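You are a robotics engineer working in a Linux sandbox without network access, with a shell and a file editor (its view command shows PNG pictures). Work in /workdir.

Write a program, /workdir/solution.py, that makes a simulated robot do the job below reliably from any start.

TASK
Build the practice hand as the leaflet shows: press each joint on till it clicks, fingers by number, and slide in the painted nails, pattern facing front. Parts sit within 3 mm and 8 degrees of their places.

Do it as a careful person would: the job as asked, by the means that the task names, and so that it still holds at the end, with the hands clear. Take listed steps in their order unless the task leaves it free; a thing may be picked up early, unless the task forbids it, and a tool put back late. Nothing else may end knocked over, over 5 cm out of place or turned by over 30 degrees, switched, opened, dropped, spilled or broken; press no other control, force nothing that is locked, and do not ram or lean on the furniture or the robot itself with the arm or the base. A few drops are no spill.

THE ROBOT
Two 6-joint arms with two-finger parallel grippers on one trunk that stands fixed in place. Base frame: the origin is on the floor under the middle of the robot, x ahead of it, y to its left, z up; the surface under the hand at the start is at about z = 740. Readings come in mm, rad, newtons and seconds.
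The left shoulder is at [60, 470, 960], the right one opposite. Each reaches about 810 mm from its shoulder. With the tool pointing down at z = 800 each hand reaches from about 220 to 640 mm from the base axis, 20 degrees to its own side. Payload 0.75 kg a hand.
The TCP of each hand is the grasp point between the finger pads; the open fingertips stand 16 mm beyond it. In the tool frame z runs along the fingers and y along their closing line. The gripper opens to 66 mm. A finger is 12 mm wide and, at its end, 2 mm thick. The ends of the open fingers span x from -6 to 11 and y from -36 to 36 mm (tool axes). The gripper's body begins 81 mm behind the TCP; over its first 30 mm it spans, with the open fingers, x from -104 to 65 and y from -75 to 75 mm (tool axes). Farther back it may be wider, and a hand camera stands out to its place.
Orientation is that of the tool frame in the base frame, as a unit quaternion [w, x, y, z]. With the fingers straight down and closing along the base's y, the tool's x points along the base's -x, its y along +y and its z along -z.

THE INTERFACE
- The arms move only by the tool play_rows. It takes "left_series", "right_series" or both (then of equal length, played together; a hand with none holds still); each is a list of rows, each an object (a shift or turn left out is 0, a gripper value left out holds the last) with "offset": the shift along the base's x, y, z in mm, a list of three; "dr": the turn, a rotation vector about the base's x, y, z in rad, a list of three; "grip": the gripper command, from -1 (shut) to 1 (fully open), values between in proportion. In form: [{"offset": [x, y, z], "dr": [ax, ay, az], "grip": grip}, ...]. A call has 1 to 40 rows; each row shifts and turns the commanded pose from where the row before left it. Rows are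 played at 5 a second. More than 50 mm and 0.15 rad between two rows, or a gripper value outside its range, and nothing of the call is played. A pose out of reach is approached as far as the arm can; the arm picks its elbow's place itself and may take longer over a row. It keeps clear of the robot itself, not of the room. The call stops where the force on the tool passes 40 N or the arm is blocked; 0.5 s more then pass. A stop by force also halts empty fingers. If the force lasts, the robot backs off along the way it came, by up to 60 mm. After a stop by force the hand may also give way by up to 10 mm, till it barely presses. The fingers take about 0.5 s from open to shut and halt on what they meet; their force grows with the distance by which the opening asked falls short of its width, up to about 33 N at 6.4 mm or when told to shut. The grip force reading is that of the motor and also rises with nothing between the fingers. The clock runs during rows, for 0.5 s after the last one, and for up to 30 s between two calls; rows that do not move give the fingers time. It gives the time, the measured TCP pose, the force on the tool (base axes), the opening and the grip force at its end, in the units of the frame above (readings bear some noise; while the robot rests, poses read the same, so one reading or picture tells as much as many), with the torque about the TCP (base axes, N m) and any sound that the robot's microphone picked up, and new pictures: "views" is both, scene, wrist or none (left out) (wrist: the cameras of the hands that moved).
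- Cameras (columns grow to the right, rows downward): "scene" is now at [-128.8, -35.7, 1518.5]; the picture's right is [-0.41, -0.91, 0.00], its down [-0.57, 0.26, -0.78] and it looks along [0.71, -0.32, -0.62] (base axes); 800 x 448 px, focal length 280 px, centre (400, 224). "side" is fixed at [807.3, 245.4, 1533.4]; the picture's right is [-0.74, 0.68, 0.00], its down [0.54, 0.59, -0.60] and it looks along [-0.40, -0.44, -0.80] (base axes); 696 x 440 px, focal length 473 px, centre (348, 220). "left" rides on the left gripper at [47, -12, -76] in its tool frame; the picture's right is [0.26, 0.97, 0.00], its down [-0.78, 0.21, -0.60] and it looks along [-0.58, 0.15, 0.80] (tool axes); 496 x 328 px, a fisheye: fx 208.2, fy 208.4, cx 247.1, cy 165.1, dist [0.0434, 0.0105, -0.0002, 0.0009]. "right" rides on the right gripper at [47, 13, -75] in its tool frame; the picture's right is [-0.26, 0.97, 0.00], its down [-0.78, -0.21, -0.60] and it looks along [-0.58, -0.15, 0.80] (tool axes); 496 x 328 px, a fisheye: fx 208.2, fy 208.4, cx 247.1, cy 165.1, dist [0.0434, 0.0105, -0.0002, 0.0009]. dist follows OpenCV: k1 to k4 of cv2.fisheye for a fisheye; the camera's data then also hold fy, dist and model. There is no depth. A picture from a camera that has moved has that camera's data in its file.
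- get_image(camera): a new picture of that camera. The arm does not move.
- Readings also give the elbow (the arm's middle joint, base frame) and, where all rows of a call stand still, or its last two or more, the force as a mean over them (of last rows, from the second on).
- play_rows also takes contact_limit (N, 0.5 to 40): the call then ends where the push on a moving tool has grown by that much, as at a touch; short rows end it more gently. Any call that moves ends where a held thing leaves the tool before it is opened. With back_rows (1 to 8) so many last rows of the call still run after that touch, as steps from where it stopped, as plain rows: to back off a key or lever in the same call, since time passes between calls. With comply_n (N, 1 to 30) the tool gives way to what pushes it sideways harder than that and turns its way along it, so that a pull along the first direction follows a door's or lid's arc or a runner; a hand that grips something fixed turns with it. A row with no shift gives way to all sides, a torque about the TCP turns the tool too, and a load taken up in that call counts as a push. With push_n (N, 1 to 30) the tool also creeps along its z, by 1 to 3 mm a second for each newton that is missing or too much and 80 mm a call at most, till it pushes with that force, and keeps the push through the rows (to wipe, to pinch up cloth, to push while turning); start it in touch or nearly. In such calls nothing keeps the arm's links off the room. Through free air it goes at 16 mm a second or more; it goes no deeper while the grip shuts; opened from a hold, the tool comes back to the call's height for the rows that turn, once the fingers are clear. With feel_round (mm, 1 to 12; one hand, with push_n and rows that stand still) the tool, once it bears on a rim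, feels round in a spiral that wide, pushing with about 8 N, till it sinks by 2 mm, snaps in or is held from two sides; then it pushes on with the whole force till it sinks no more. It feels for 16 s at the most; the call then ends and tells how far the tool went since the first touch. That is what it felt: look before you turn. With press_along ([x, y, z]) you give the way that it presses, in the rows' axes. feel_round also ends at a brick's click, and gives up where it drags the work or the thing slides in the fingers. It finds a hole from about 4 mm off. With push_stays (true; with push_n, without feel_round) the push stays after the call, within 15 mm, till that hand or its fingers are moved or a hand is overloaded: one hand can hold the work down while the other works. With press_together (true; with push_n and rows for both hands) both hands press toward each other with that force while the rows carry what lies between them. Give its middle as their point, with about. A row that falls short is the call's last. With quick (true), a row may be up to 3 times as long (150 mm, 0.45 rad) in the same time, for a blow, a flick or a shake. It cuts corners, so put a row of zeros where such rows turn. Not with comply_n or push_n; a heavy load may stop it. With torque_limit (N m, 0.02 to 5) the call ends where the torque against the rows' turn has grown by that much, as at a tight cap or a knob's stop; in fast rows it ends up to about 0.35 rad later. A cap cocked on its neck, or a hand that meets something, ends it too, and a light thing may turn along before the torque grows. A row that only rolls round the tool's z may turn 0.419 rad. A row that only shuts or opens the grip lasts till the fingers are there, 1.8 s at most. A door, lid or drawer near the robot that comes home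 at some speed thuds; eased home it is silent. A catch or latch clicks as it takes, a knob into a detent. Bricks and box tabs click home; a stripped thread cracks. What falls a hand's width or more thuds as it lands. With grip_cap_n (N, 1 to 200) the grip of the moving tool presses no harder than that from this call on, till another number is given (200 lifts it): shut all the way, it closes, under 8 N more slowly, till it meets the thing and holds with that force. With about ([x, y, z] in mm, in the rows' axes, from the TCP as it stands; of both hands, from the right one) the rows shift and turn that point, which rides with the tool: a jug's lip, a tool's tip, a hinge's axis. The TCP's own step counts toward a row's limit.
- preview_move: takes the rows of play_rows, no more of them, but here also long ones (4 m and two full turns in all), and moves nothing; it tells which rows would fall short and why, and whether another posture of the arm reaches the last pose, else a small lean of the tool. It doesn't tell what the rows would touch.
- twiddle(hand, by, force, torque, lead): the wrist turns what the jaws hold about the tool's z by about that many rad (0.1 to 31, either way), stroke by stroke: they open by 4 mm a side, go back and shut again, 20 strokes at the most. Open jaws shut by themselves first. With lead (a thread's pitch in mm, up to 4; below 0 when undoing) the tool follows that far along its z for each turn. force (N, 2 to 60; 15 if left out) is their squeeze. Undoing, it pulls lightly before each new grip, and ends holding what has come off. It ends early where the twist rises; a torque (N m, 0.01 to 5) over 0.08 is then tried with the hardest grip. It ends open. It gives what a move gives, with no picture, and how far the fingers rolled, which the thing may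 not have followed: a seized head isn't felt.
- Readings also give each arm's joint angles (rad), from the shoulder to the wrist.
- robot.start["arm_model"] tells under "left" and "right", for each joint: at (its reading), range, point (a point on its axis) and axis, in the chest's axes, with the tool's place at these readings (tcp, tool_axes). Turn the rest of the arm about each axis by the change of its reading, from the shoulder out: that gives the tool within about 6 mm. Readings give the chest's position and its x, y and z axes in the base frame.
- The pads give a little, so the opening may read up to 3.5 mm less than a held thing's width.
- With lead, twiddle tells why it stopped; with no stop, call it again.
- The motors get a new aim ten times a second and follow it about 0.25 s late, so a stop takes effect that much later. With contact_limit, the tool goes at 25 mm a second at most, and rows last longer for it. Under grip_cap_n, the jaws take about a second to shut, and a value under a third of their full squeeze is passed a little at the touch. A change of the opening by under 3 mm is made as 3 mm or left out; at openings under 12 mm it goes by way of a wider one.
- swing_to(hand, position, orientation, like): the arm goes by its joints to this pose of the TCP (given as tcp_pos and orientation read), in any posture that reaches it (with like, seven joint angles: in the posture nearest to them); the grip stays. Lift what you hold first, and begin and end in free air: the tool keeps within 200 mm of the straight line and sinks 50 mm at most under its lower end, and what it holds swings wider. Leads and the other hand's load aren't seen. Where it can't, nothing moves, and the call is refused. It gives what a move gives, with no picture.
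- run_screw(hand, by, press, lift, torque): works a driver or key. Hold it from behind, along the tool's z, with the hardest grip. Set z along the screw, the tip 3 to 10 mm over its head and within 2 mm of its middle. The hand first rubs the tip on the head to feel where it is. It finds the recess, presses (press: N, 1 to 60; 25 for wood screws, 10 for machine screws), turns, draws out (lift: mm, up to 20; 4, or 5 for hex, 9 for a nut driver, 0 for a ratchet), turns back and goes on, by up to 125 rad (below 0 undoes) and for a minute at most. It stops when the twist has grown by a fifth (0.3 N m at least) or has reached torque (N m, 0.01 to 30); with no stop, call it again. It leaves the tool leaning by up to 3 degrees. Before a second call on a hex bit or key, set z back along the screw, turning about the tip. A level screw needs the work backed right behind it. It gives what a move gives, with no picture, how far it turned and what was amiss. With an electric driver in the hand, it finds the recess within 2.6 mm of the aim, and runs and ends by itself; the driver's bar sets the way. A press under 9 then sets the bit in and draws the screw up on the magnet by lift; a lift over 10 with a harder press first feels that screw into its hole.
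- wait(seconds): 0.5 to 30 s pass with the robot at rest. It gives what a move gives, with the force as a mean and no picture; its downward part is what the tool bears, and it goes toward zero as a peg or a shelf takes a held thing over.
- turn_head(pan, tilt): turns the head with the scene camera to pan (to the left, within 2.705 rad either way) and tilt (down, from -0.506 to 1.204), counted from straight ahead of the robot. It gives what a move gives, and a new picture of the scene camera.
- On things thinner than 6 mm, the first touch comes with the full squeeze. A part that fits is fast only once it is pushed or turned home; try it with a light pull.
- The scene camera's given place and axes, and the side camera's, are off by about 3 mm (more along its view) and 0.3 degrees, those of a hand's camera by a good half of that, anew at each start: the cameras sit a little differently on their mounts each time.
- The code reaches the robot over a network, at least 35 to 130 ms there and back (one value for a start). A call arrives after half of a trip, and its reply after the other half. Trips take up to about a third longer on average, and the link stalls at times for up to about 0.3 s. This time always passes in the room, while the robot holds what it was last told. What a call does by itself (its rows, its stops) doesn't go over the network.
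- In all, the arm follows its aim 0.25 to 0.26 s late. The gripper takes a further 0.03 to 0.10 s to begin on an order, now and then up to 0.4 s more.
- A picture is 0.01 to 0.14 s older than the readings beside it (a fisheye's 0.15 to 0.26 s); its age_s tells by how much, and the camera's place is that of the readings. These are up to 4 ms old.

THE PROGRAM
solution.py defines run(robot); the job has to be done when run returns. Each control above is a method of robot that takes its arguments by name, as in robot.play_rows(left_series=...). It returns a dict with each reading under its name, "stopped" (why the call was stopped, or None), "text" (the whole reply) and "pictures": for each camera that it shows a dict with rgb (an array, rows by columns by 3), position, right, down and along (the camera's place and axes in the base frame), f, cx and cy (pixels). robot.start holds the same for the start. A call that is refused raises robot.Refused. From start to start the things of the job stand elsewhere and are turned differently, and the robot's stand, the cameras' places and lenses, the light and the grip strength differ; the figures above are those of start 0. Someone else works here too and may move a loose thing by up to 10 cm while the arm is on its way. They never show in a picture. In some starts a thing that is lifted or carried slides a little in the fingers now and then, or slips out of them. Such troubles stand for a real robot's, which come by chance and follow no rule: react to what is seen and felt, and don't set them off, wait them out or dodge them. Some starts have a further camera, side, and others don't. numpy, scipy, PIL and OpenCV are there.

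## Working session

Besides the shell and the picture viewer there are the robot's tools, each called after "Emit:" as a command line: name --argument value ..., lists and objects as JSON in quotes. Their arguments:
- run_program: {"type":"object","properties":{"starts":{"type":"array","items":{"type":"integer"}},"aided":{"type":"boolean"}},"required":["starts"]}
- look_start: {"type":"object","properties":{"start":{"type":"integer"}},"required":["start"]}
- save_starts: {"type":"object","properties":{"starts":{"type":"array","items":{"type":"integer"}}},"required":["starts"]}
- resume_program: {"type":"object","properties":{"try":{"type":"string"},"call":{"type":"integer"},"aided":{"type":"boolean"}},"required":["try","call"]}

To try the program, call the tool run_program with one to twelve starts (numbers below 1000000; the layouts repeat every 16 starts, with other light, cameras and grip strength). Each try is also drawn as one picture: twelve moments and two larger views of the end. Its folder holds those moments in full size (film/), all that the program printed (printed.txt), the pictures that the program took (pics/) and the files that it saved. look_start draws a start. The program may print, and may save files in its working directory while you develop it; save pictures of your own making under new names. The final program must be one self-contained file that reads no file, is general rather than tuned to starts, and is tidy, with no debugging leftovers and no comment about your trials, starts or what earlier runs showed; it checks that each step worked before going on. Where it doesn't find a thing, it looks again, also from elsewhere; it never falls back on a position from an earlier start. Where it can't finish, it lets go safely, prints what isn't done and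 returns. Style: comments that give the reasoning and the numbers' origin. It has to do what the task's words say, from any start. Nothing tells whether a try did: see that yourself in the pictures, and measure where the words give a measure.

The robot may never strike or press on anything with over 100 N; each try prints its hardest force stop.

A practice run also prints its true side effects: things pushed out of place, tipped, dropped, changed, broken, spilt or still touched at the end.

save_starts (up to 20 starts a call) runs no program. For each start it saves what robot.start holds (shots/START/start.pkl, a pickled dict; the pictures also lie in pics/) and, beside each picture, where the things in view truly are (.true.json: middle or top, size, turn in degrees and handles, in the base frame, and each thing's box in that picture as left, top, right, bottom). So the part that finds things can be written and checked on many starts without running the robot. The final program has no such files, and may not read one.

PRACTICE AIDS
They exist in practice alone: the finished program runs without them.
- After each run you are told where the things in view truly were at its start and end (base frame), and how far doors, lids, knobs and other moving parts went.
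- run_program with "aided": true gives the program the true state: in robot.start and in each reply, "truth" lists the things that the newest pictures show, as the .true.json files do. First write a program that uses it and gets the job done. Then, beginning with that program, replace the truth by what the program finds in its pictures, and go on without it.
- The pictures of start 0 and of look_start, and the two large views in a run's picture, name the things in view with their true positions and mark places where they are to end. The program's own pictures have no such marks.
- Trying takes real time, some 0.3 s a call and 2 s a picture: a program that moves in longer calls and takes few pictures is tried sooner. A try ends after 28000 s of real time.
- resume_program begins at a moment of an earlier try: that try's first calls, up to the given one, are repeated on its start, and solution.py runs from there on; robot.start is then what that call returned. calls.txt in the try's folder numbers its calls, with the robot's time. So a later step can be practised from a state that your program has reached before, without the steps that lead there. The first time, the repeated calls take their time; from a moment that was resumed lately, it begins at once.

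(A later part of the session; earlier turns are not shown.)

```bash
cd /workdir && cat src/e_clearance.py src/f_parts.py
```

```text
# ---------------------------------------------------------------- keeping clear

# The hand behind its jaws, in tool axes: rail, camera mount, housing and wrist. The rail is as
# the robot's description gives it; the corners of the next two were felt by touching the table.
HAND_BODY = [block(*box, 'robot') for box in ((-40, 40, -75, 75, -111, -81), (30, 65, -32, 32, -115, -85),
                                              (-104, -40, -25, 25, -145, -96), (-36, 36, -36, 36, -235, -111))]
FOREARM_BODY = block(-35, 35, -35, 35, -FOREARM, 0, 'robot')
FOREARM_POINTS = FOREARM_BODY.cloud(30)
# Grades of room: beside and under the jaws, beside and under the rest (mm), and the cost of having no more.
GRADES = ((6, 2, 20, 12, 0.), (3.5, 2, 13, 8, 0.3), (2, 1.5, 8, 5, 1.), (0.8, 0.5, 5, 3, 3.), (0, 0, 3, 2, 6.))


@functools.lru_cache(None)
def hand_points(opening, coarse=False):
    """Points on the jaws and on the rest of the hand."""
    jaws = [solid.cloud(pitch * (5 if coarse else 1)) + [0, side * opening / 2, 0]
            for side in (1, -1) for solid, pitch in zip(jaw_shapes(side), (6, 2.5))]
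    jaws += [solid.points + [0, side * opening / 2, 0] for side in (1, -1) for solid in jaw_shapes(side)]
    body = [solid.cloud(40 if coarse else 10) for solid in HAND_BODY] + [solid.points for solid in HAND_BODY]
    return np.vstack(jaws), np.vstack(body)


@functools.lru_cache(None)
def arm_points():
    """Points on hand and forearm, close enough together to leave no holes in a relief."""
    return np.vstack([solid.cloud(5) for solid in HAND_BODY]), FOREARM_BODY.cloud(5)


def arm_cloud(arm):
    hand, forearm = arm_points()
    return np.vstack([apply(arm.tool.pose, hand), apply(links(arm.hand, arm.q)[2], forearm)]
                     + [apply(jaw.world(), jaw.cloud(3)) for jaw in arm.jaws])


class Relief:
    """The height of all that a hand has to keep off, on a grid.

    What is clear of it at one height is clear all the way up, so hands come and go from above.
    """
    CELL, CORNER, SIZE = 1.5, np.array([-50., -700.]), (700, 930)

    def __init__(self, floor, clouds=()):
        self.tops = {0: floor.astype(np.float32)}
        for points in clouds:
            np.maximum.at(self.tops[0].ravel(), self.cells(points), points[:, Z].astype(np.float32))

    @classmethod
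    def places(cls):
        rows, columns = grid(*map(np.arange, cls.SIZE))
        return (np.c_[rows, columns] + 0.5) * cls.CELL + cls.CORNER

    def cells(self, points):
        row, column = (np.clip((points[..., k] - self.CORNER[k]) / self.CELL, 0, self.SIZE[k] - 1).astype(np.int32)
                       for k in (X, Y))
        return row * self.SIZE[1] + column

    def top(self, beside):
        """The highest thing within so many mm of each cell."""
        if beside not in self.tops:
            steps = np.arange(-int(beside / self.CELL + 0.5), int(beside / self.CELL + 0.5) + 1) * self.CELL
            self.tops[beside] = cv2.dilate(self.tops[0], np.uint8(np.hypot(steps, steps[:, None]) <= beside + 0.75))
        return self.tops[beside].ravel()

    def gaps(self, poses, points, besides):
        """For each margin and pose, the least height of points that ride with the pose."""
        found = [np.zeros((len(besides), 0))]
        for first in range(0, len(poses), 500):
            some = poses[first:first + 500].astype(np.float32)
            placed = points.astype(np.float32) @ np.swapaxes(some[:, :3, :3], 1, 2) + some[:, None, :3, 3]
            cells = self.cells(placed)
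            found.append([(placed[..., Z] - self.top(beside)[cells]).min(1) for beside in besides])
        return np.hstack(found)

    def cost(self, poses, opening, coarse=False):
        """The cost of each pose of the tool by its grade of room."""
        beside_jaws, under_jaws, beside_body, under_body, costs = np.array(GRADES).T
        if coarse:    # few points need wide margins
            beside_jaws, beside_body = [12] * len(GRADES), [20] * len(GRADES)
        jaws, body = hand_points(opening, coarse)
        clear = ((self.gaps(poses, jaws, beside_jaws) >= under_jaws[:, None])
                 & (self.gaps(poses, body, beside_body) >= under_body[:, None]))
        return np.where(clear, costs[:, None], np.inf).min(0)


class NoWay(Trouble):
    """Nothing has moved, as no way was found."""


def way_to(arm, pose, relief, load, at_least=0.):
    """Joint angles for going up, and for going across and down to over a pose, as low as is safe but at_least so high.

    load holds the points of what the hand carries; an empty hand opens once it is up.
    """
    points = np.vstack(hand_points(round(arm.width) if len(load) else OPEN, True) + (load,))
    margin = 13    # long moves arrive up to 8 mm off

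    def room(q):
        q = np.asarray(q)
        forearm = relief.gaps(links(arm.hand, q)[2], FOREARM_POINTS, [margin])[0]
        return np.minimum(relief.gaps(arm.pose_at(q), points, [margin])[0], forearm)

    def limited(q):
        return np.clip(q, LOWEST - 0.12, HIGHEST + 0.12)

    def rise(start, least):
        """Up till the hand is clear, and as straight as the joints allow; the elbow stays 0.4 rad from straight."""
        q = arm.joints_for(shift(z=least + np.arange(0, 200, 10.)) @ start, 594)
        q = limited(q[:max(1, int(np.cumprod(spare(q) > -0.3).sum()))])
        clear = np.nonzero(room(q) >= margin)[0]
        return q[:clear[0] + 1] if len(clear) else q

    up, down = rise(arm.tool.pose, 0), rise(pose, at_least)
    up = up - up[0] + arm.q
    # Turning joint 2 back lifts the whole arm; bending joint 3 as well draws it in.
    detours = [np.array([0, -back, bend, 0, 0, 0]) for back, bend in (
        (0, 0), (0.1, 0), (0.22, 0), (0.35, 0.25), (0.5, 0.2), (0.7, 0.6), (1, 0.8))]
    best, best_room = None, 3.
    for a, b in sorted(itertools.product(detours, detours), key=lambda pair: norm(pair[0]) + norm(pair[1])):
        corners = [up[-1], limited(up[-1] + a), limited(down[-1] + b), down[-1]]
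        steps = np.vstack([np.linspace(p, q, int(np.abs(q - p).max() / 0.04) + 2) for p, q in zip(corners, corners[1:])])
        least = room(steps).min()
        if least > best_room:
            best, best_room = corners, least
        if least >= min(margin, room([up[-1], down[-1]]).min()) - 2:
            break
    if best is None:
        raise NoWay('there is no clear way for the %s hand' % arm.hand)
    return list(up[1:]), [q for q, before in zip(best[1:], best) if norm(q - before) > 0]


# ---------------------------------------------------------------- parts and their grasps

PAD_MIDDLE = 3.5    # of the pointed pads, along the tool's x
JAW_ROOM = 9.       # the jaws open by so much more than a part's width
# pose: of the tool in the part's axes; pressing: the cost of pressing the part on so;
# makeshift: above 0, the cost of a grasp in which a lying part may turn, good only for moving it.
GRASP = np.dtype([('pose', float, (4, 4)), ('width', float), ('opening', float), ('pressing', float), ('makeshift', float)])
TILTS = (0, 15, 30, 37, 45, 52, 60, 75, 90, 105, 120, 135)
AROUND = np.arange(0, 360, 15)


def grasp_family(width, azimuths, tilts, heights, depths, x=0., pressing=0.):
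    """Grasps across a part's axis; depth is how far along the jaws the axis lies.

    Pressing wants the camera on the low side, where it sees the joint, and a deep, low, steep grip.
    """
    azimuth, tilt, roll, height, depth = grid(azimuths, tilts, (0, 180), heights, depths)
    grasps = np.zeros(len(tilt), GRASP)
    grasps['pose'] = shift(x, 0, height) @ leaning(azimuth, tilt, roll) @ shift(-PAD_MIDDLE, 0, -depth)
    cost = pressing + ((tilt - 25) / 40) ** 2 + roll * tilt / 3000 + (depth - min(depths)) / 8 + (height - min(heights)) / 40
    grasps['pressing'] = np.where(tilt <= 80, cost, np.inf)
    grasps['width'], grasps['opening'] = width, min(width + JAW_ROOM, OPEN)
    return grasps


def makeshift_grasps(part):
    """Grasps from above with the very ends of the jaws, to get a lying finger or tip out of a tight place."""
    across = grid((0, -15, 15, -30, 30, -45, 45), np.linspace(7, part.trunk - 7, 4), (0,))
    by_ends = grid((-70, 70, 90), (part.length / 2,), (-4, 0, 4))
    askew, along, aside = np.hstack([across, by_ends])
    k, flip, pitch, lean, room = grid(np.arange(len(askew)), (0, 180), np.arange(-60, 61, 10), (0, -12, 12), (JAW_ROOM, 5))
    askew, along, aside = rad(askew[k]), along[k], aside[k]
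    pose = part.world()
    heading = np.arctan2(pose[Y, Z], pose[X, Z])
    tools = (shift(*(pose[:3, 3] + np.outer(along, pose[:3, Z])).T) @ turn(Z, heading + askew + rad(flip))
             @ turn(X, rad(lean)) @ shift(x=aside) @ leaning(0, pitch) @ shift(-PAD_MIDDLE, 0, -13))
    sine, cosine = np.abs(np.sin(askew)), np.cos(askew) + 1e-3
    grasps = np.zeros(len(k), GRASP)
    grasps['pose'], grasps['pressing'] = inv(pose) @ tools, np.inf
    grasps['width'] = np.round(np.minimum((18 + 10 * sine) / cosine, part.length * sine + 18 * cosine))
    grasps['opening'] = grasps['width'] + room
    grasps['makeshift'] = (0.1 + sine + np.abs(aside) / 8 + (JAW_ROOM - room) / 4 + np.abs(lean) / 40
                           + np.abs(along - part.trunk / 2) / 40 + (pitch / 100) ** 2)
    return grasps[grasps['opening'] <= OPEN]


def shapes_of(kind, number):
    if kind in ('finger', 'nail'):
        return {'finger': finger_shapes, 'nail': nail_shapes}[kind](number)
    return {'cuff': cuff_shapes, 'palm': palm_shapes, 'tip': tip_shapes}[kind]()


@functools.lru_cache(None)
def grasps_of(kind, length):
    if kind == 'cuff':
        families = [grasp_family(41.3, (0, 180), TILTS, (13,), (8,)),
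                    grasp_family(57.1, (90, 270), TILTS, (13,), (8,), pressing=0.7)]
    elif kind == 'palm':
        families = [grasp_family(27.5, (0, 180), TILTS[:7], (68,), (4,), x, pressing=abs(x) / 10) for x in (-25, 0, 25)]
    elif kind == 'nail':
        families = [grasp_family(2, (0, 180), TILTS[:8] + (68,), (32,), (10,)),
                    grasp_family(11, (90, 270), TILTS[:9] + (68,), (32,), (10,), pressing=1.5)]
    else:
        families = [grasp_family(18.3, AROUND, TILTS, (14, 20) if length < 40 else (14, 22, length - 18), (5, 11))]
    grasps = np.concatenate(families)
    if kind == 'palm':    # the only part that is large enough to reach the hand or its camera
        hand = np.vstack([hand_points(OPEN)[1], (47, 0, -70)])
        solids = Frame(None, None, palm_shapes()).solids
        room = [min(solid.distance(apply(pose, hand)).min() for solid in solids) for pose in grasps['pose']]
        grasps = grasps[np.array(room) > 10]
    return grasps


class Part(Frame):
    """A part of the kit, wherever it is."""

    def __init__(self, kind, number=0):
        super().__init__(np.eye(4), None, shapes_of(kind, number))
        self.kind, self.number = kind, number
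        self.name = kind + (' %d' % number if number else '')
        self.paint = {'cuff': 'green', 'nail': COLOUR.get(number)}.get(kind, 'skin')
        self.round = kind in ('finger', 'tip')
        self.length = max(solid.points[:, Z].max() for solid in self.solids)
        self.trunk = self.length - PEG_HEIGHT * (kind in ('finger', 'palm'))
        self.grasps = grasps_of(kind, self.length)
        self.grasp = None     # the one it is held by
        self.shunned = []     # poses of the tool, in its axes, that have failed
        self.made_for = 0     # the finger that a tip has been felt to belong to
        self.refused = []     # the fingers that it has not fitted
        self.fetched = False
        self.last_seen = None

    def middle(self):
        return apply(self.world(), (0, 0, self.trunk / 2))

    def lying(self):
        return abs(self.world()[Z, Z]) < 0.7

    def revise_grasp(self):
        """If it has turned or slid in the jaws, that is its grasp from now on."""
        off = untwist(self.pose @ self.grasp['pose'][0])
        if norm(off[:3]) > 4 or norm(off[3:]) > rad(8):
            self.grasp['pose'] = inv(self.pose)
            self.grasp['pressing'] += norm(off[:3]) / 5 + 3 * norm(off[3:]) if norm(off[3:]) < 0.5 else np.inf

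    def rests(self):
        """How it can rest on a level top at the origin: standing, face down and face up."""
        lying = turn(X, np.pi / 2) @ shift(z=-self.trunk / 2)
        height = max(solid.points[:, Y].max() for solid in self.solids)
        return [np.eye(4), shift(z=height) @ lying, shift(z=height) @ turn(Y, np.pi) @ lying]

    def lookalikes(self):
        """Turns about its middle after which it looks much the same."""
        middle = shift(z=self.trunk / 2)
        turns = [turn(Z, np.pi)]
        if self.round:
            turns += [turn(X, np.pi), turn(Y, np.pi)] + list(turn(Z, rad([-135, -90, -45, 45, 90, 135])))
        return [middle @ some @ inv(middle) for some in turns]


def grips(arm, part, grasp):
    """Whether the shut jaws are as far apart as they would be with the part between them."""
    if grasp['makeshift'][0]:
        return arm.width > 12
    return max(0.3, grasp['width'][0] - 4) < arm.width < grasp['width'][0] + 4


# ---------------------------------------------------------------- choosing grasps

REGRASP = 2.5    # the cost of putting a part down and taking it anew


def holding_cost(arm, places, grasps, relief, coarse=False):
    """For each pose of a part and each grasp, the cost of taking or leaving it there: by joints and room."""
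    upward = np.einsum('pi,gij->pgj', places[:, Z, :3], grasps['pose'][:, :3, :3])    # in the tool's axes
    unfit = (np.abs(places[:, Z, Z, None]) > 0.7) & (grasps['makeshift'] > 0)
    # Slanting jaws would tip a standing part, and past 17 degrees the lower one can't get under a lying one.
    place, grasp = np.nonzero((np.abs(upward[..., Y]) < 0.3) & (upward[..., Z] < -0.15) & ~unfit)
    costs = np.full(upward.shape[:2], np.inf)
    if len(place):
        tools = places[place] @ grasps['pose'][grasp]
        left = spare(arm.joints_for(tools))
        if not coarse:
            left = np.minimum(left, spare(arm.joints_for(shift(z=45) @ tools)) + 0.05)
        for opening in np.unique(grasps['opening']):
            these = (left > 0) & (grasps['opening'][grasp] == opening)
            costs[place[these], grasp[these]] = (1.5 * np.clip(1 - left[these] / 0.25, 0, 1) ** 2
                                                 + relief.cost(tools[these], opening, coarse))
    return costs + 8 * upward[..., Y] ** 2


def pressing_cost(arm, seat, grasps, relief):
    """The same for pressing a part on; a nearly straight elbow moves in jerks, and at such a wrist the force readings go wild."""
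    costs = grasps['pressing'].copy()
    some = np.isfinite(costs)
    if some.any():
        q = arm.joints_for(seat @ grasps['pose'][some])
        costs[some] += (holding_cost(arm, seat[None], grasps[some], relief)[0]
                        + 2 * np.clip(1.1 - q[:, 2], 0, 1) + 4 * np.clip(0.6 - q[:, 4], 0, 1))
    return costs


def taking_cost(arms, part, grasps, relief):
    """For each arm and grasp, the cost of taking a part where it is."""
    costs = np.array([holding_cost(arm, part.world()[None], grasps, relief)[0] for arm in arms]) + grasps['makeshift']
    for pose in part.shunned:
        off = untwist(inv(pose) @ grasps['pose'])
        costs += 1.5 * ((norm(off[:, :3], axis=1) < 20) & (norm(off[:, 3:], axis=1) < 0.35))
    return costs


def tightness(arms, part, relief):
    """The cost of the easiest way to get hold of a part."""
    cost = taking_cost(arms, part, part.grasps, relief).min()
    if cost > 1 and part.round and part.lying():
        cost = min(cost, taking_cost(arms, part, makeshift_grasps(part), relief).min())
    return cost


class Plan:
    """The cheapest way to bring a part to its seat, by way of the given resting poses if need be.

    Unless it is due, the part is only brought as far as the first of these.
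    """

    def __init__(self, arms, part, seat, rests, relief, due=True):
        self.arms, self.part, self.seat, self.rests, self.relief, self.due = arms, part, seat, rests, relief, due
        self.pressing = np.array([pressing_cost(arm, seat, part.grasps, relief) for arm in arms])

    def by_rests(self):
        """The cost from each resting pose on, and from each grasp by way of one; with up to three regrasps."""
        resting = np.array([holding_cost(arm, self.rests, self.part.grasps, self.relief, True) for arm in self.arms])
        onward = np.inf
        for _ in range(3):
            values = REGRASP + (resting + np.minimum(self.pressing, onward)[:, None]).min((0, 2))
            onward = (resting + values[:, None]).min(1, initial=np.inf)
        return values, onward

    def first_grasp(self):
        """Cost, arm and grasp for taking the part where it is."""
        grasps = self.part.grasps
        taking = taking_cost(self.arms, self.part, grasps, self.relief)
        total = taking + (self.pressing if self.due else np.inf)
        if total.min() > REGRASP + 0.5:
            total = np.minimum(total, taking + self.by_rests[1])
        if total.min() > 2 * REGRASP + 1 and self.part.round and self.part.lying():
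            makeshift = makeshift_grasps(self.part)
            taking = taking_cost(self.arms, self.part, makeshift, self.relief)
            grasps, total = np.r_[grasps, makeshift], np.c_[total, taking + 2 * REGRASP + 1]
        arm, grasp = np.unravel_index(total.argmin(), total.shape)
        return total.min(), self.arms[arm], grasps[grasp:grasp + 1].copy()

    def destination(self, arm, grasp):
        """Where to bring the part as it lies in the jaws: the seat, a resting pose or nowhere."""
        direct = pressing_cost(arm, self.seat, grasp, self.relief)[0] if self.due else np.inf
        if direct <= REGRASP + self.pressing.min() + 1 < np.inf:
            return self.seat
        rests, values = self.rests, np.minimum(self.by_rests[0], 50)
        total = holding_cost(arm, shift(z=2) @ rests, grasp, self.relief)[:, 0] + values
        if self.part.round and not np.isfinite(total).any():    # as a last resort it is laid down rolled to one side
            lying, rolls = np.abs(rests[:, Z, Z]) < 0.7, turn(Z, rad(np.arange(15, 180, 15)))
            rests, values = (rests[lying, None] @ rolls).reshape(-1, 4, 4), np.repeat(values[lying], len(rolls))
            total = holding_cost(arm, shift(z=2) @ rests, grasp, self.relief)[:, 0] + values + 5 - 2 * np.abs(rests[:, Z, Y])
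        least = total.min(initial=np.inf)
        if np.isfinite(min(direct, least)):
            return self.seat if direct <= least else rests[total.argmin()]
```

```bash
cd /workdir && cat src/g_finding.py src/h_bench.py
```

```text
# ---------------------------------------------------------------- finding things

TABLE = 740.    # from the robot's description
# log(R / G) and log(B / G) of the coloured things, against white; measured in the hands' pictures.
HUES = {'skin': (0.21, -0.17), 'green': (-0.2, -0.12), 'orange': (0.55, -0.25), 'blue': (-0.3, 0.19),
        'pink': (0.4, 0.2), 'purple': (0.22, 0.52), 'board': (-0.1, 0.08)}


def find_board(view, board, stand):
    """Places the board where its four sides and its stand are darker inside than outside; tells if it fits there."""
    pitch = 5.
    x, y = grid(np.arange(150, 900, pitch), np.arange(-700, 700, pitch))
    pixels = view.pixels(np.c_[x, y, np.full(len(x), TABLE + BOARD_THICKNESS)]).astype(np.float32).reshape(150, -1, 2)
    light = np.log(10 + cv2.remap(view.image.mean(2), pixels, None, cv2.INTER_LINEAR, borderMode=cv2.BORDER_REPLICATE))
    u, v = grid(*[np.arange(-70, 71) * pitch] * 2)
    in_reach = (np.abs(x - 500) < 200) & (np.abs(y) < 300)    # of both hands
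    best = (-np.inf,)
    for yaw in rad(np.arange(-130, -49, 2.5)):
        along, across, _ = apply(turn(Z, -yaw), np.c_[u, v, 0 * u]).T
        rims = [(np.hypot(u, v) - 58, True)] + [rim for sign in (1, -1) for rim in (
            (sign * along - 300, np.abs(across) < 105), (sign * across - 105, np.abs(along) < 300))]
        score = 0
        for outside, span in rims:
            light_band, dark_band = (span & (np.abs(outside - middle) < 8) for middle in (8, -8))
            kernel = light_band / light_band.sum() - dark_band / dark_band.sum()
            score += np.minimum(cv2.filter2D(light, -1, kernel.reshape(141, 141)), 0.3).ravel() * in_reach
        best = max(best, (score.max(), x[score.argmax()], y[score.argmax()], yaw))
    board.pose = shift(best[1], best[2], TABLE + BOARD_THICKNESS) @ turn(Z, best[3])
    return Fit([view], [board, stand], {board: sliding(10, 5)}, (4, 3, 2)).share() > 0.55


class Sight(View):
    """A view that is kept to find things in: its camera and the jaws stay where they were."""
    STRIDE = 2    # px between the rays that tell what is hidden

    def __init__(self, view, fixtures, jaws, casts):
        vars(self).update(vars(view))
        self.frame = Frame(view.frame.world())
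        self.fixtures = self.bodies = fixtures + [Frame(jaw.world(), None, jaw.shapes) for jaw in jaws]
        self.size = self.image[::self.STRIDE, ::self.STRIDE].shape[:2]
        pixels = self.STRIDE * np.stack(grid(*map(np.arange, self.size))[::-1], 1).astype(float)
        self.beams = self.rays(pixels)
        self.depth, paint, _ = self.cast(self.beams)
        self.depth[~self.inside(pixels) | self.grown(paint == INK['robot'], 3)] = 0
        # The board's own colour tells the cast of light and camera; casts holds that of its first pictures.
        logs = np.log(cv2.GaussianBlur(self.image, (0, 0), 0.8) + 2)
        self.hue = (logs[..., [0, 2]] - logs[..., [1]]).reshape(-1, 2)
        on_board = self.hue.reshape(self.image.shape[:2] + (2,))[::self.STRIDE, ::self.STRIDE].reshape(-1, 2)
        on_board = on_board[(paint == INK['board']) & (self.depth > 0)]
        if len(casts) < 5 and len(on_board) > 300:
            casts.append(np.median(on_board, axis=0) - HUES['board'])
        self.hue -= np.median(casts, axis=0) if casts else 0

    def grown(self, mask, by):
        return cv2.dilate(np.uint8(mask).reshape(self.size), np.ones((2 * by + 1,) * 2)).ravel() > 0

    def covered(self, bodies):
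        return self.grown(self.cast(self.beams, bodies)[2] >= 0, 1)

    def sample(self, points):
        """For points in space: the hue seen there, the ray's number and a weight, which is 0 where hidden."""
        local = apply(inv(self.frame.world()), points)
        distance = norm(local, axis=1)
        column, row = np.clip(np.round(self.project(local)), 0, np.array(self.image.shape[1::-1]) - 1).astype(int).T
        beam = row // self.STRIDE * self.size[1] + column // self.STRIDE
        weight = (self.depth[beam] > distance - 3) * (local[:, Z] > 0) * np.minimum(self.focal[0] / distance, 1)
        return self.hue[row * self.image.shape[1] + column], beam, weight.astype(np.float32)


def shows(hues, paint):
    """Whether each hue is that of a paint; shade deepens it, and gloss and blur pale it."""
    share = (hues @ [1, 1j]) / complex(*HUES[paint])
    return (np.abs(np.angle(share)) < 0.42) & (np.abs(share) > 0.55) & (np.abs(share) < 1.9)


def ground(board, places):
    """The height of board or table at some places."""
    local = apply(inv(board.world()), np.c_[places, np.zeros(len(places))])
    return TABLE + BOARD_THICKNESS * (np.abs(local[:, :2]) < (300, 105)).all(1)


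def clutter(sights, board, parts):
    """The height of what else stands on the table, for the cells of a relief.

    A column rises as long as it looks coloured from most sides, or isn't seen at all.
    """
    places = Relief.places().reshape(Relief.SIZE + (2,))[2::5, 2::5]
    size, places = places.shape[:2], places.reshape(-1, 2)
    hidden = [sight.covered(parts) for sight in sights]
    tops = np.full(len(places), TABLE)
    rising = np.nonzero(ground(board, places) == TABLE)[0]
    for z in TABLE + np.arange(5, 115, 10):
        votes = np.zeros(len(rising))
        for sight, mask in zip(sights, hidden):
            hues, beam, weight = sight.sample(np.c_[places[rising], np.full(len(rising), z)])
            votes += weight * np.where(mask[beam], -0.01, (norm(hues, axis=1) > 0.16) - 0.6)
        rising = rising[votes >= 0]
        tops[rising] = z + 15
    tops = cv2.morphologyEx(tops.reshape(size), cv2.MORPH_OPEN, np.ones((2, 2)))
    return np.kron(cv2.dilate(tops, np.ones((3, 3))), np.ones((5, 5)))


def nails_in_rack(sights, board):
    """The number of the nail in each slot, by colour; the one without a colour is the thumb's."""
    x, z = grid((-3, 0, 3), (18, 24, 30))
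    votes = np.zeros((len(RACK_SLOTS), 6))
    for sight, (k, slot) in itertools.product(sights, enumerate(RACK_SLOTS)):
        hues, _, weight = sight.sample(apply(board.world(), np.c_[x, 0 * x, z] + slot))
        votes[k, 2:] += [weight @ shows(hues, COLOUR[n]) for n in (2, 3, 4, 5)]
    return max(itertools.permutations(COLOUR), key=lambda order: votes[range(5), order].sum())


def leeway(pose, mm, degrees, propped):
    """What is known of a resting part; a lying one may be propped up on something by so many mm."""
    if abs(pose[Z, Z]) > 0.7:
        return spread((mm, mm, 0.5), (1, 1, degrees), pose)
    return spread((mm, mm, propped), degrees, pose)


class Search:
    """Looks for loose parts of one paint: first where all sights agree on its colour, then by their outlines."""
    CELL, LEVELS, YAWS = 2., (8., 24., 40.), rad(np.arange(0, 360, 10))

    def __init__(self, sights, board, stand, known, paint):
        self.sights, self.board, self.known, self.paint = sights, board, list(known), paint
        axes = np.arange(230, 800, self.CELL), np.arange(-520, 420, self.CELL)    # the table within reach
        self.size, self.places = tuple(map(len, axes)), np.stack(grid(*axes), 1)
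        self.ground = ground(board, self.places) + 17 * (norm(self.places - stand.world()[:2, 3], axis=1) < 55)
        points = np.vstack([np.c_[self.places, self.ground + level] for level in self.LEVELS])
        self.samples = []
        for sight in sights:
            hues, beam, weight = sight.sample(points)
            self.samples.append((shows(hues, paint), beam, weight))
        self.spent = np.zeros(len(points), bool)
        self.explain(self.known)

    def explain(self, parts):
        """What these parts cover in the pictures says nothing about others."""
        for sight, (_, beam, weight) in zip(self.sights, self.samples):
            weight[sight.covered(parts)[beam]] = 0

    def stencil(self, part, pose):
        """The cells that a resting part fills, level by level."""
        steps = np.arange(-(part.length // 4 + 22), part.length // 4 + 23) * self.CELL
        z, x, y = grid(self.LEVELS, steps, steps)
        points = apply(inv(pose), np.c_[x, y, z])
        filled = np.zeros(len(points), bool)
        for solid in part.solids:
            near = np.nonzero(norm(points - solid.middle, axis=1) < solid.radius)[0]
            filled[near] |= (solid.distance(points[near]) < 0) & (solid.paint == INK[self.paint])
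        return filled.reshape(len(self.LEVELS), len(steps), -1).astype(np.float32)

    def guesses(self, stencils, demand):
        """Parts and poses whose stencils fit the best spot about equally well.

        A cell counts for a part where more than the share demand of the sights shows the paint.
        """
        agreed = sum(weight * (shown - demand) for shown, _, weight in self.samples) / (
            sum(weight for _, _, weight in self.samples) + 0.5)
        agreed = np.where(self.spent, -0.3, agreed).astype(np.float32).reshape((-1,) + self.size)
        scores = np.array([sum(cv2.filter2D(layer, -1, cells, borderType=cv2.BORDER_CONSTANT)
                               for layer, cells in zip(agreed, stencil) if cells.any()).ravel() / np.sqrt(stencil.sum())
                           for _, _, _, stencil in stencils])
        spot = self.places[scores.max(0).argmax()]
        near = np.nonzero(norm(self.places - spot, axis=1) < 12)[0]
        scores, best = scores[:, near], {}
        for (part, rest, yaw, _), row in zip(stencils, scores):
            if row.max() > max(0.8, 0.75 * scores.max(), best.get((part, rest), (0,))[0]):
                best[part, rest] = row.max(), near[row.argmax()], yaw
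        return spot, [(part, rest, cell, yaw) for (part, rest), (_, cell, yaw) in best.items()]

    def poses(self, part, rest, cell, yaw):
        """A blob doesn't tell which way round a part is, unless it stands on a keyed holder."""
        at = shift(*self.places[cell], self.ground[cell])
        if rest:
            return [at @ turn(Z, yaw + half) @ pose for half in (0, np.pi) for pose in part.rests()[1:]]
        if not part.round:
            return [at @ turn(Z, yaw + half) for half in (0, np.pi)]
        holders = [self.board.world() @ shift(*place) for place in HOLDERS]
        return ([pose for pose in holders if norm(pose[:3, 3] - at[:3, 3]) < 5]
                or [at @ turn(Z, angle) for angle in self.YAWS[::4]])

    def judge(self, part, pose):
        """Fits a guess to the nearest sights; its merit is the outline that is found less that which isn't."""
        part.parent, part.pose = None, pose
        for sight in self.sights:
            sight.bodies = sight.fixtures + self.known + [part]
        clear = [-sight.sample(part.middle()[None] + 3 * UP)[2][0] for sight in self.sights]
        sights = [self.sights[k] for k in np.argsort(clear)[:7]]
        # Each camera may be a millimetre off, which mustn't count against a guess.
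        cameras = {sight.frame: sight.frame.pose for sight in sights}
        fit = Fit(sights, [part], {part: leeway(pose, 3, 8, 1.5), **dict.fromkeys(cameras, spread(0.7, 0.01))}, (5, 3, 2))
        for camera, was in cameras.items():
            camera.pose = was
        return fit.merit(), fit.share(), part.pose

    def find(self, wanted):
        """Gives poses to the wanted parts that it finds and returns these."""
        wanted, found = list(wanted), []
        stencils = {part.name: [(rest, yaw, self.stencil(part, turn(Z, yaw) @ part.rests()[rest])) for rest in (0, 1)
                                for yaw in self.YAWS[:36 if part.kind == 'palm' else 18 if rest or not part.round else 1]]
                    for part in {part.name: part for part in wanted}.values()}
        # Labels and pegs break up the paint of the smallest parts, so less is asked in the end.
        for demand in [0.7] * (len(wanted) + 1) + [0.55] * 4:
            if not wanted:
                break
            spot, guesses = self.guesses([(part, *entry) for part in {part.name: part for part in wanted}.values()
                                          for entry in stencils[part.name]], demand)
            if not guesses:
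                continue
            judged = sorted(((*self.judge(part, pose), part) for part, *guess in guesses
                             for pose in self.poses(part, *guess)), key=lambda entry: -entry[0])
            merit, share, pose, part = judged[0]
            if part.round and abs(pose[Z, Z]) < 0.7:    # it may lie rolled to one side, though it seldom does
                judged += [(*self.judge(part, pose @ turn(Z, roll)), part) for roll in rad([-135, -90, -45, 45, 90, 135])]
                _, share, pose, part = max(judged, key=lambda entry: entry[0] + 15 * abs(entry[2][Z, Y]))
            self.told(spot, sorted(judged, key=lambda entry: -entry[0] - 15 * abs(entry[2][Z, Y])))
            if share > 0.55:
                part.pose = pose
                wanted.remove(part)
                found.append(part)
                self.known.append(part)
                self.explain([part])
            self.spent |= np.tile(norm(self.places - spot, axis=1) < (10 if share > 0.35 else 30), len(self.LEVELS))
        return found

    def told(self, spot, judged):
        pass


# ---------------------------------------------------------------- what is on the bench

def note(*things):    # DEV
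    print(' ', *[t if isinstance(t, str) else np.round(np.array(t) * ([1, 1, 1, 57.3, 57.3, 57.3] if np.size(t) == 6 else 1), 1) for t in things])    # DEV


def describe(M):    # DEV
    z = M[:3, 2]    # DEV
    return 'az%d t%d%s%s' % (np.degrees(np.arctan2(z[1], z[0])), np.degrees(np.arccos(np.clip(-z[2], -1, 1))) + .5, 'H' if M[2, 0] > 0.05 else '', 's' if abs(M[2, 1]) > .1 else '')    # DEV


FOUND = 0.55    # a thing is where it is thought to be if this share of its outline lies on edges


class Bench:
    """The arms, the kit and what else stands near it, as far as they have been seen."""

    def __init__(self, robot):
        self.robot = robot
        self.arms = [Arm(robot, hand) for hand in SIDE]
        self.board = Frame(np.eye(4), None, board_shapes())
        self.stand = Frame(np.eye(4), self.board, stand_shapes())
        self.parts = []
        self.missing = [Part('cuff'), Part('palm')] + [part for n in COLOUR for part in (
            Part('finger', n), Part('tip'), Part('nail', n))]
        self.clutter = TABLE + 110    # till it has been seen, the table is taken to be as high as the palm
        self.board_found = False
        self.lay_floor()

    def lay_floor(self):
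        """The heights of everything but the kit."""
        places = Relief.places()
        floor = np.maximum(ground(self.board, places), np.ravel(self.clutter))
        floor[places[:, X] < 175] = 893          # the robot's own platform
        floor[np.abs(places[:, Y]) > 590] = 1500    # the hands stay within the robot's width
        if self.board_found:
            # The leaflet leans back somewhere behind the board; there is room there only about the parts that were found.
            aside, behind, _ = apply(inv(self.board.pose), np.c_[places, floor]).T
            foot = 150.
            for x, y, _ in (apply(inv(self.board.pose), part.middle()) for part in self.parts):
                foot = np.maximum(foot, y + 24 - 0.15 * np.abs(aside - x))
            floor = np.maximum(floor, TABLE + 2.5 * (behind - foot))
        self.floor = floor.reshape(Relief.SIZE)

    def held(self, arm):
        return next((part for part in self.parts if part.parent is arm.tool), None)

    def loose(self):
        return [part for part in self.parts if part.parent is None]

    def assembly(self):
        """The stand and what is fast on it; cuff and nails have too much play to tell its pose."""
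        return [self.stand] + [part for part in self.parts if part.home is not None and part.kind not in ('cuff', 'nail')]

    def landmarks(self):
        return [self.board] + self.assembly()

    def other(self, arm):
        return self.arms[arm is self.arms[0]]

    def lose(self, part):
        part.attach(None)
        part.home, part.last_seen = None, part.middle()
        self.parts.remove(part)
        self.missing.append(part)

    def relief(self, without=(), arm=None, further=()):
        """All there is but for some parts; with one of the arms and further bodies if these are given."""
        bodies = [body for body in [self.board, self.stand] + self.parts if body not in without and self.board_found]
        return Relief(self.floor, [apply(body.world(), body.cloud(1.2)) for body in bodies + list(further)]
                      + ([arm_cloud(arm)] if arm else []))

    def view(self, arm):
        return View(arm.picture(), arm.camera, [self.board, self.stand] + self.parts + arm.jaws + self.other(arm).jaws)

    def sight(self, view, casts):
        return Sight(view, [self.board, self.stand], [jaw for arm in self.arms for jaw in arm.jaws], casts)

    def stand_may_slide(self, mm):
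        """The stand is round, so pictures tell little of its turn till the palm is on."""
        return sliding(mm, mm if self.assembly()[1:] else mm / 15)

    def fit_tool(self, arm, view, stand_within):
        known = len(arm.sightings)
        if known:
            free = {arm.tool: spread(6, 2) if known < 6 else spread(1.5, 0.5), self.stand: self.stand_may_slide(stand_within)}
            return Fit([view], self.landmarks(), free, *(((8, 5, 3, 2), 16) if known < 6 else ((6, 4, 3, 2), 0)))
        # Before its first picture the wrist may be some 4 degrees off, more than one fit can find.
        fits = []
        for roll, spin in ((0, 0), (1, 0), (-1, 0), (0, 1), (0, -1), (1, -1), (-1, 1)):
            arm.tool.pose = arm.pose_at(arm.q + [0, 0, 0, 0.07 * roll, 0, 0.07 * spin])
            fits.append((Fit([view], self.landmarks(), {arm.tool: spread(12, 4)}, (10, 6, 4, 2), 30), arm.tool.pose))
            if fits[-1][0].share() > 0.8:
                break
        fit, arm.tool.pose = max(fits, key=lambda pair: pair[0].hits.sum())
        return fit

    def follow_stand(self, view):
        """Looks for a stand that has slid farther than a fit reaches; tells if it was found."""
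        before, found = self.stand.pose, []
        for x, y in sorted(zip(*grid(*[np.arange(-100, 101, 25)] * 2)), key=lambda offset: norm(offset)):
            self.stand.pose = before @ shift(x, y)
            fit = Fit([view], self.assembly(), {self.stand: sliding(15, 10)}, (8, 5, 3, 2), 20)
            if fit.share() > FOUND and fit.hits.sum() > 40:
                found.append((fit.merit(), self.stand.pose))
                if fit.share() > 0.7:
                    break
        self.stand.pose = max(found, key=lambda pair: pair[0])[1] if found else before
        return bool(found)

    def look(self, arm, stand_within=0.5):
        """Takes a picture and fits the tool's pose to it, and that of the stand, which may have slid."""
        view, tool, stand = self.view(arm), arm.tool.pose, self.stand.pose
        fit = self.fit_tool(arm, view, stand_within)
        if len(arm.sightings) >= 6 and fit.hits[1:].sum() < 0.4 * fit.tried[1:].sum() - 15:
            arm.tool.pose, self.stand.pose = tool, stand
            note('stand?', fit.hits, fit.tried)    # DEV
            fit = self.fit_tool(arm, view, 3 if self.follow_stand(view) else stand_within)
        self.seen(arm, view, fit, tool)    # DEV
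        if fit.share() > 0.5:
            arm.learn(fit.information(arm.tool))
        else:
            arm.tool.pose = tool
        return view

    def locate(self, views, part, prior, search=0, guesses=()):
        """Fits a part to views, also from other guesses of its pose; it stays as it was unless it is found."""
        before, fits = part.pose, []
        for pose in [before, *guesses]:
            part.pose = pose
            fit = Fit(views, [part], {part: prior(pose)}, (6, 4, 3, 2), search)
            # Another guess has to be clearly better.
            fits.append((fit.merit() + (0 if fits else 10 + 0.2 * fit.tried.sum()), fit, part.pose))
            hidden = fits[0][1].tried.sum() < 25    # too little of it is in view to doubt it
            if hidden:
                break
        _, fit, pose = max(fits, key=lambda entry: entry[0])
        found = fit.share() >= FOUND
        part.pose = pose    # DEV
        self.located(views, part, fits, fit, before)    # DEV
        part.pose = pose if found else before
        return found or hidden

    def locate_resting(self, views, part):
        guesses = [part.pose @ some for some in part.lookalikes()] if part.round else ()
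        return self.locate(views, part, lambda pose: leeway(pose, 2, 5, 0.4), 12, guesses)

    def locate_load(self, views, part, doubt=False):
        """Fits how the part lies in the jaws; it may have slid along them or swung between them."""
        guesses = [part.pose @ some for some in part.lookalikes()] if doubt and part.round else ()
        if self.locate(views, part, in_jaws, 0, guesses):
            return True
        pads = shift(PAD_MIDDLE, 0, 8)
        guesses = [pads @ turn(Y, swing) @ inv(pads) @ part.pose for swing in rad([-45, -30, -15, 15, 30, 45])]
        return self.locate(views, part, lambda pose: spread((5, 0.5, 5), (4, 10, 4), pose), 24, guesses)

    def check_loose(self, sight):
        """Gives up the loose parts whose colour is missing where they should be in plain view."""
        for part in self.loose():
            if part.kind != 'nail':
                points = apply(part.world(), part.solids[0].cloud(8) * 0.6 + 0.4 * part.solids[0].middle)
                hues, _, weight = sight.sample(points)
                owner = sight.cast(unit(apply(inv(sight.frame.world()), points)), self.parts)[2]
                plain = (weight > 0.6) & (owner == self.parts.index(part))
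                if plain.mean() > 0.6 and shows(hues[plain], part.paint).mean() < 0.15:
                    note('gone', part.name, part.middle())    # DEV
                    self.lose(part)

    def seen(self, *a): pass    # DEV
    def located(self, *a): pass    # DEV
    def checkpoint(self, *a): pass    # DEV
```

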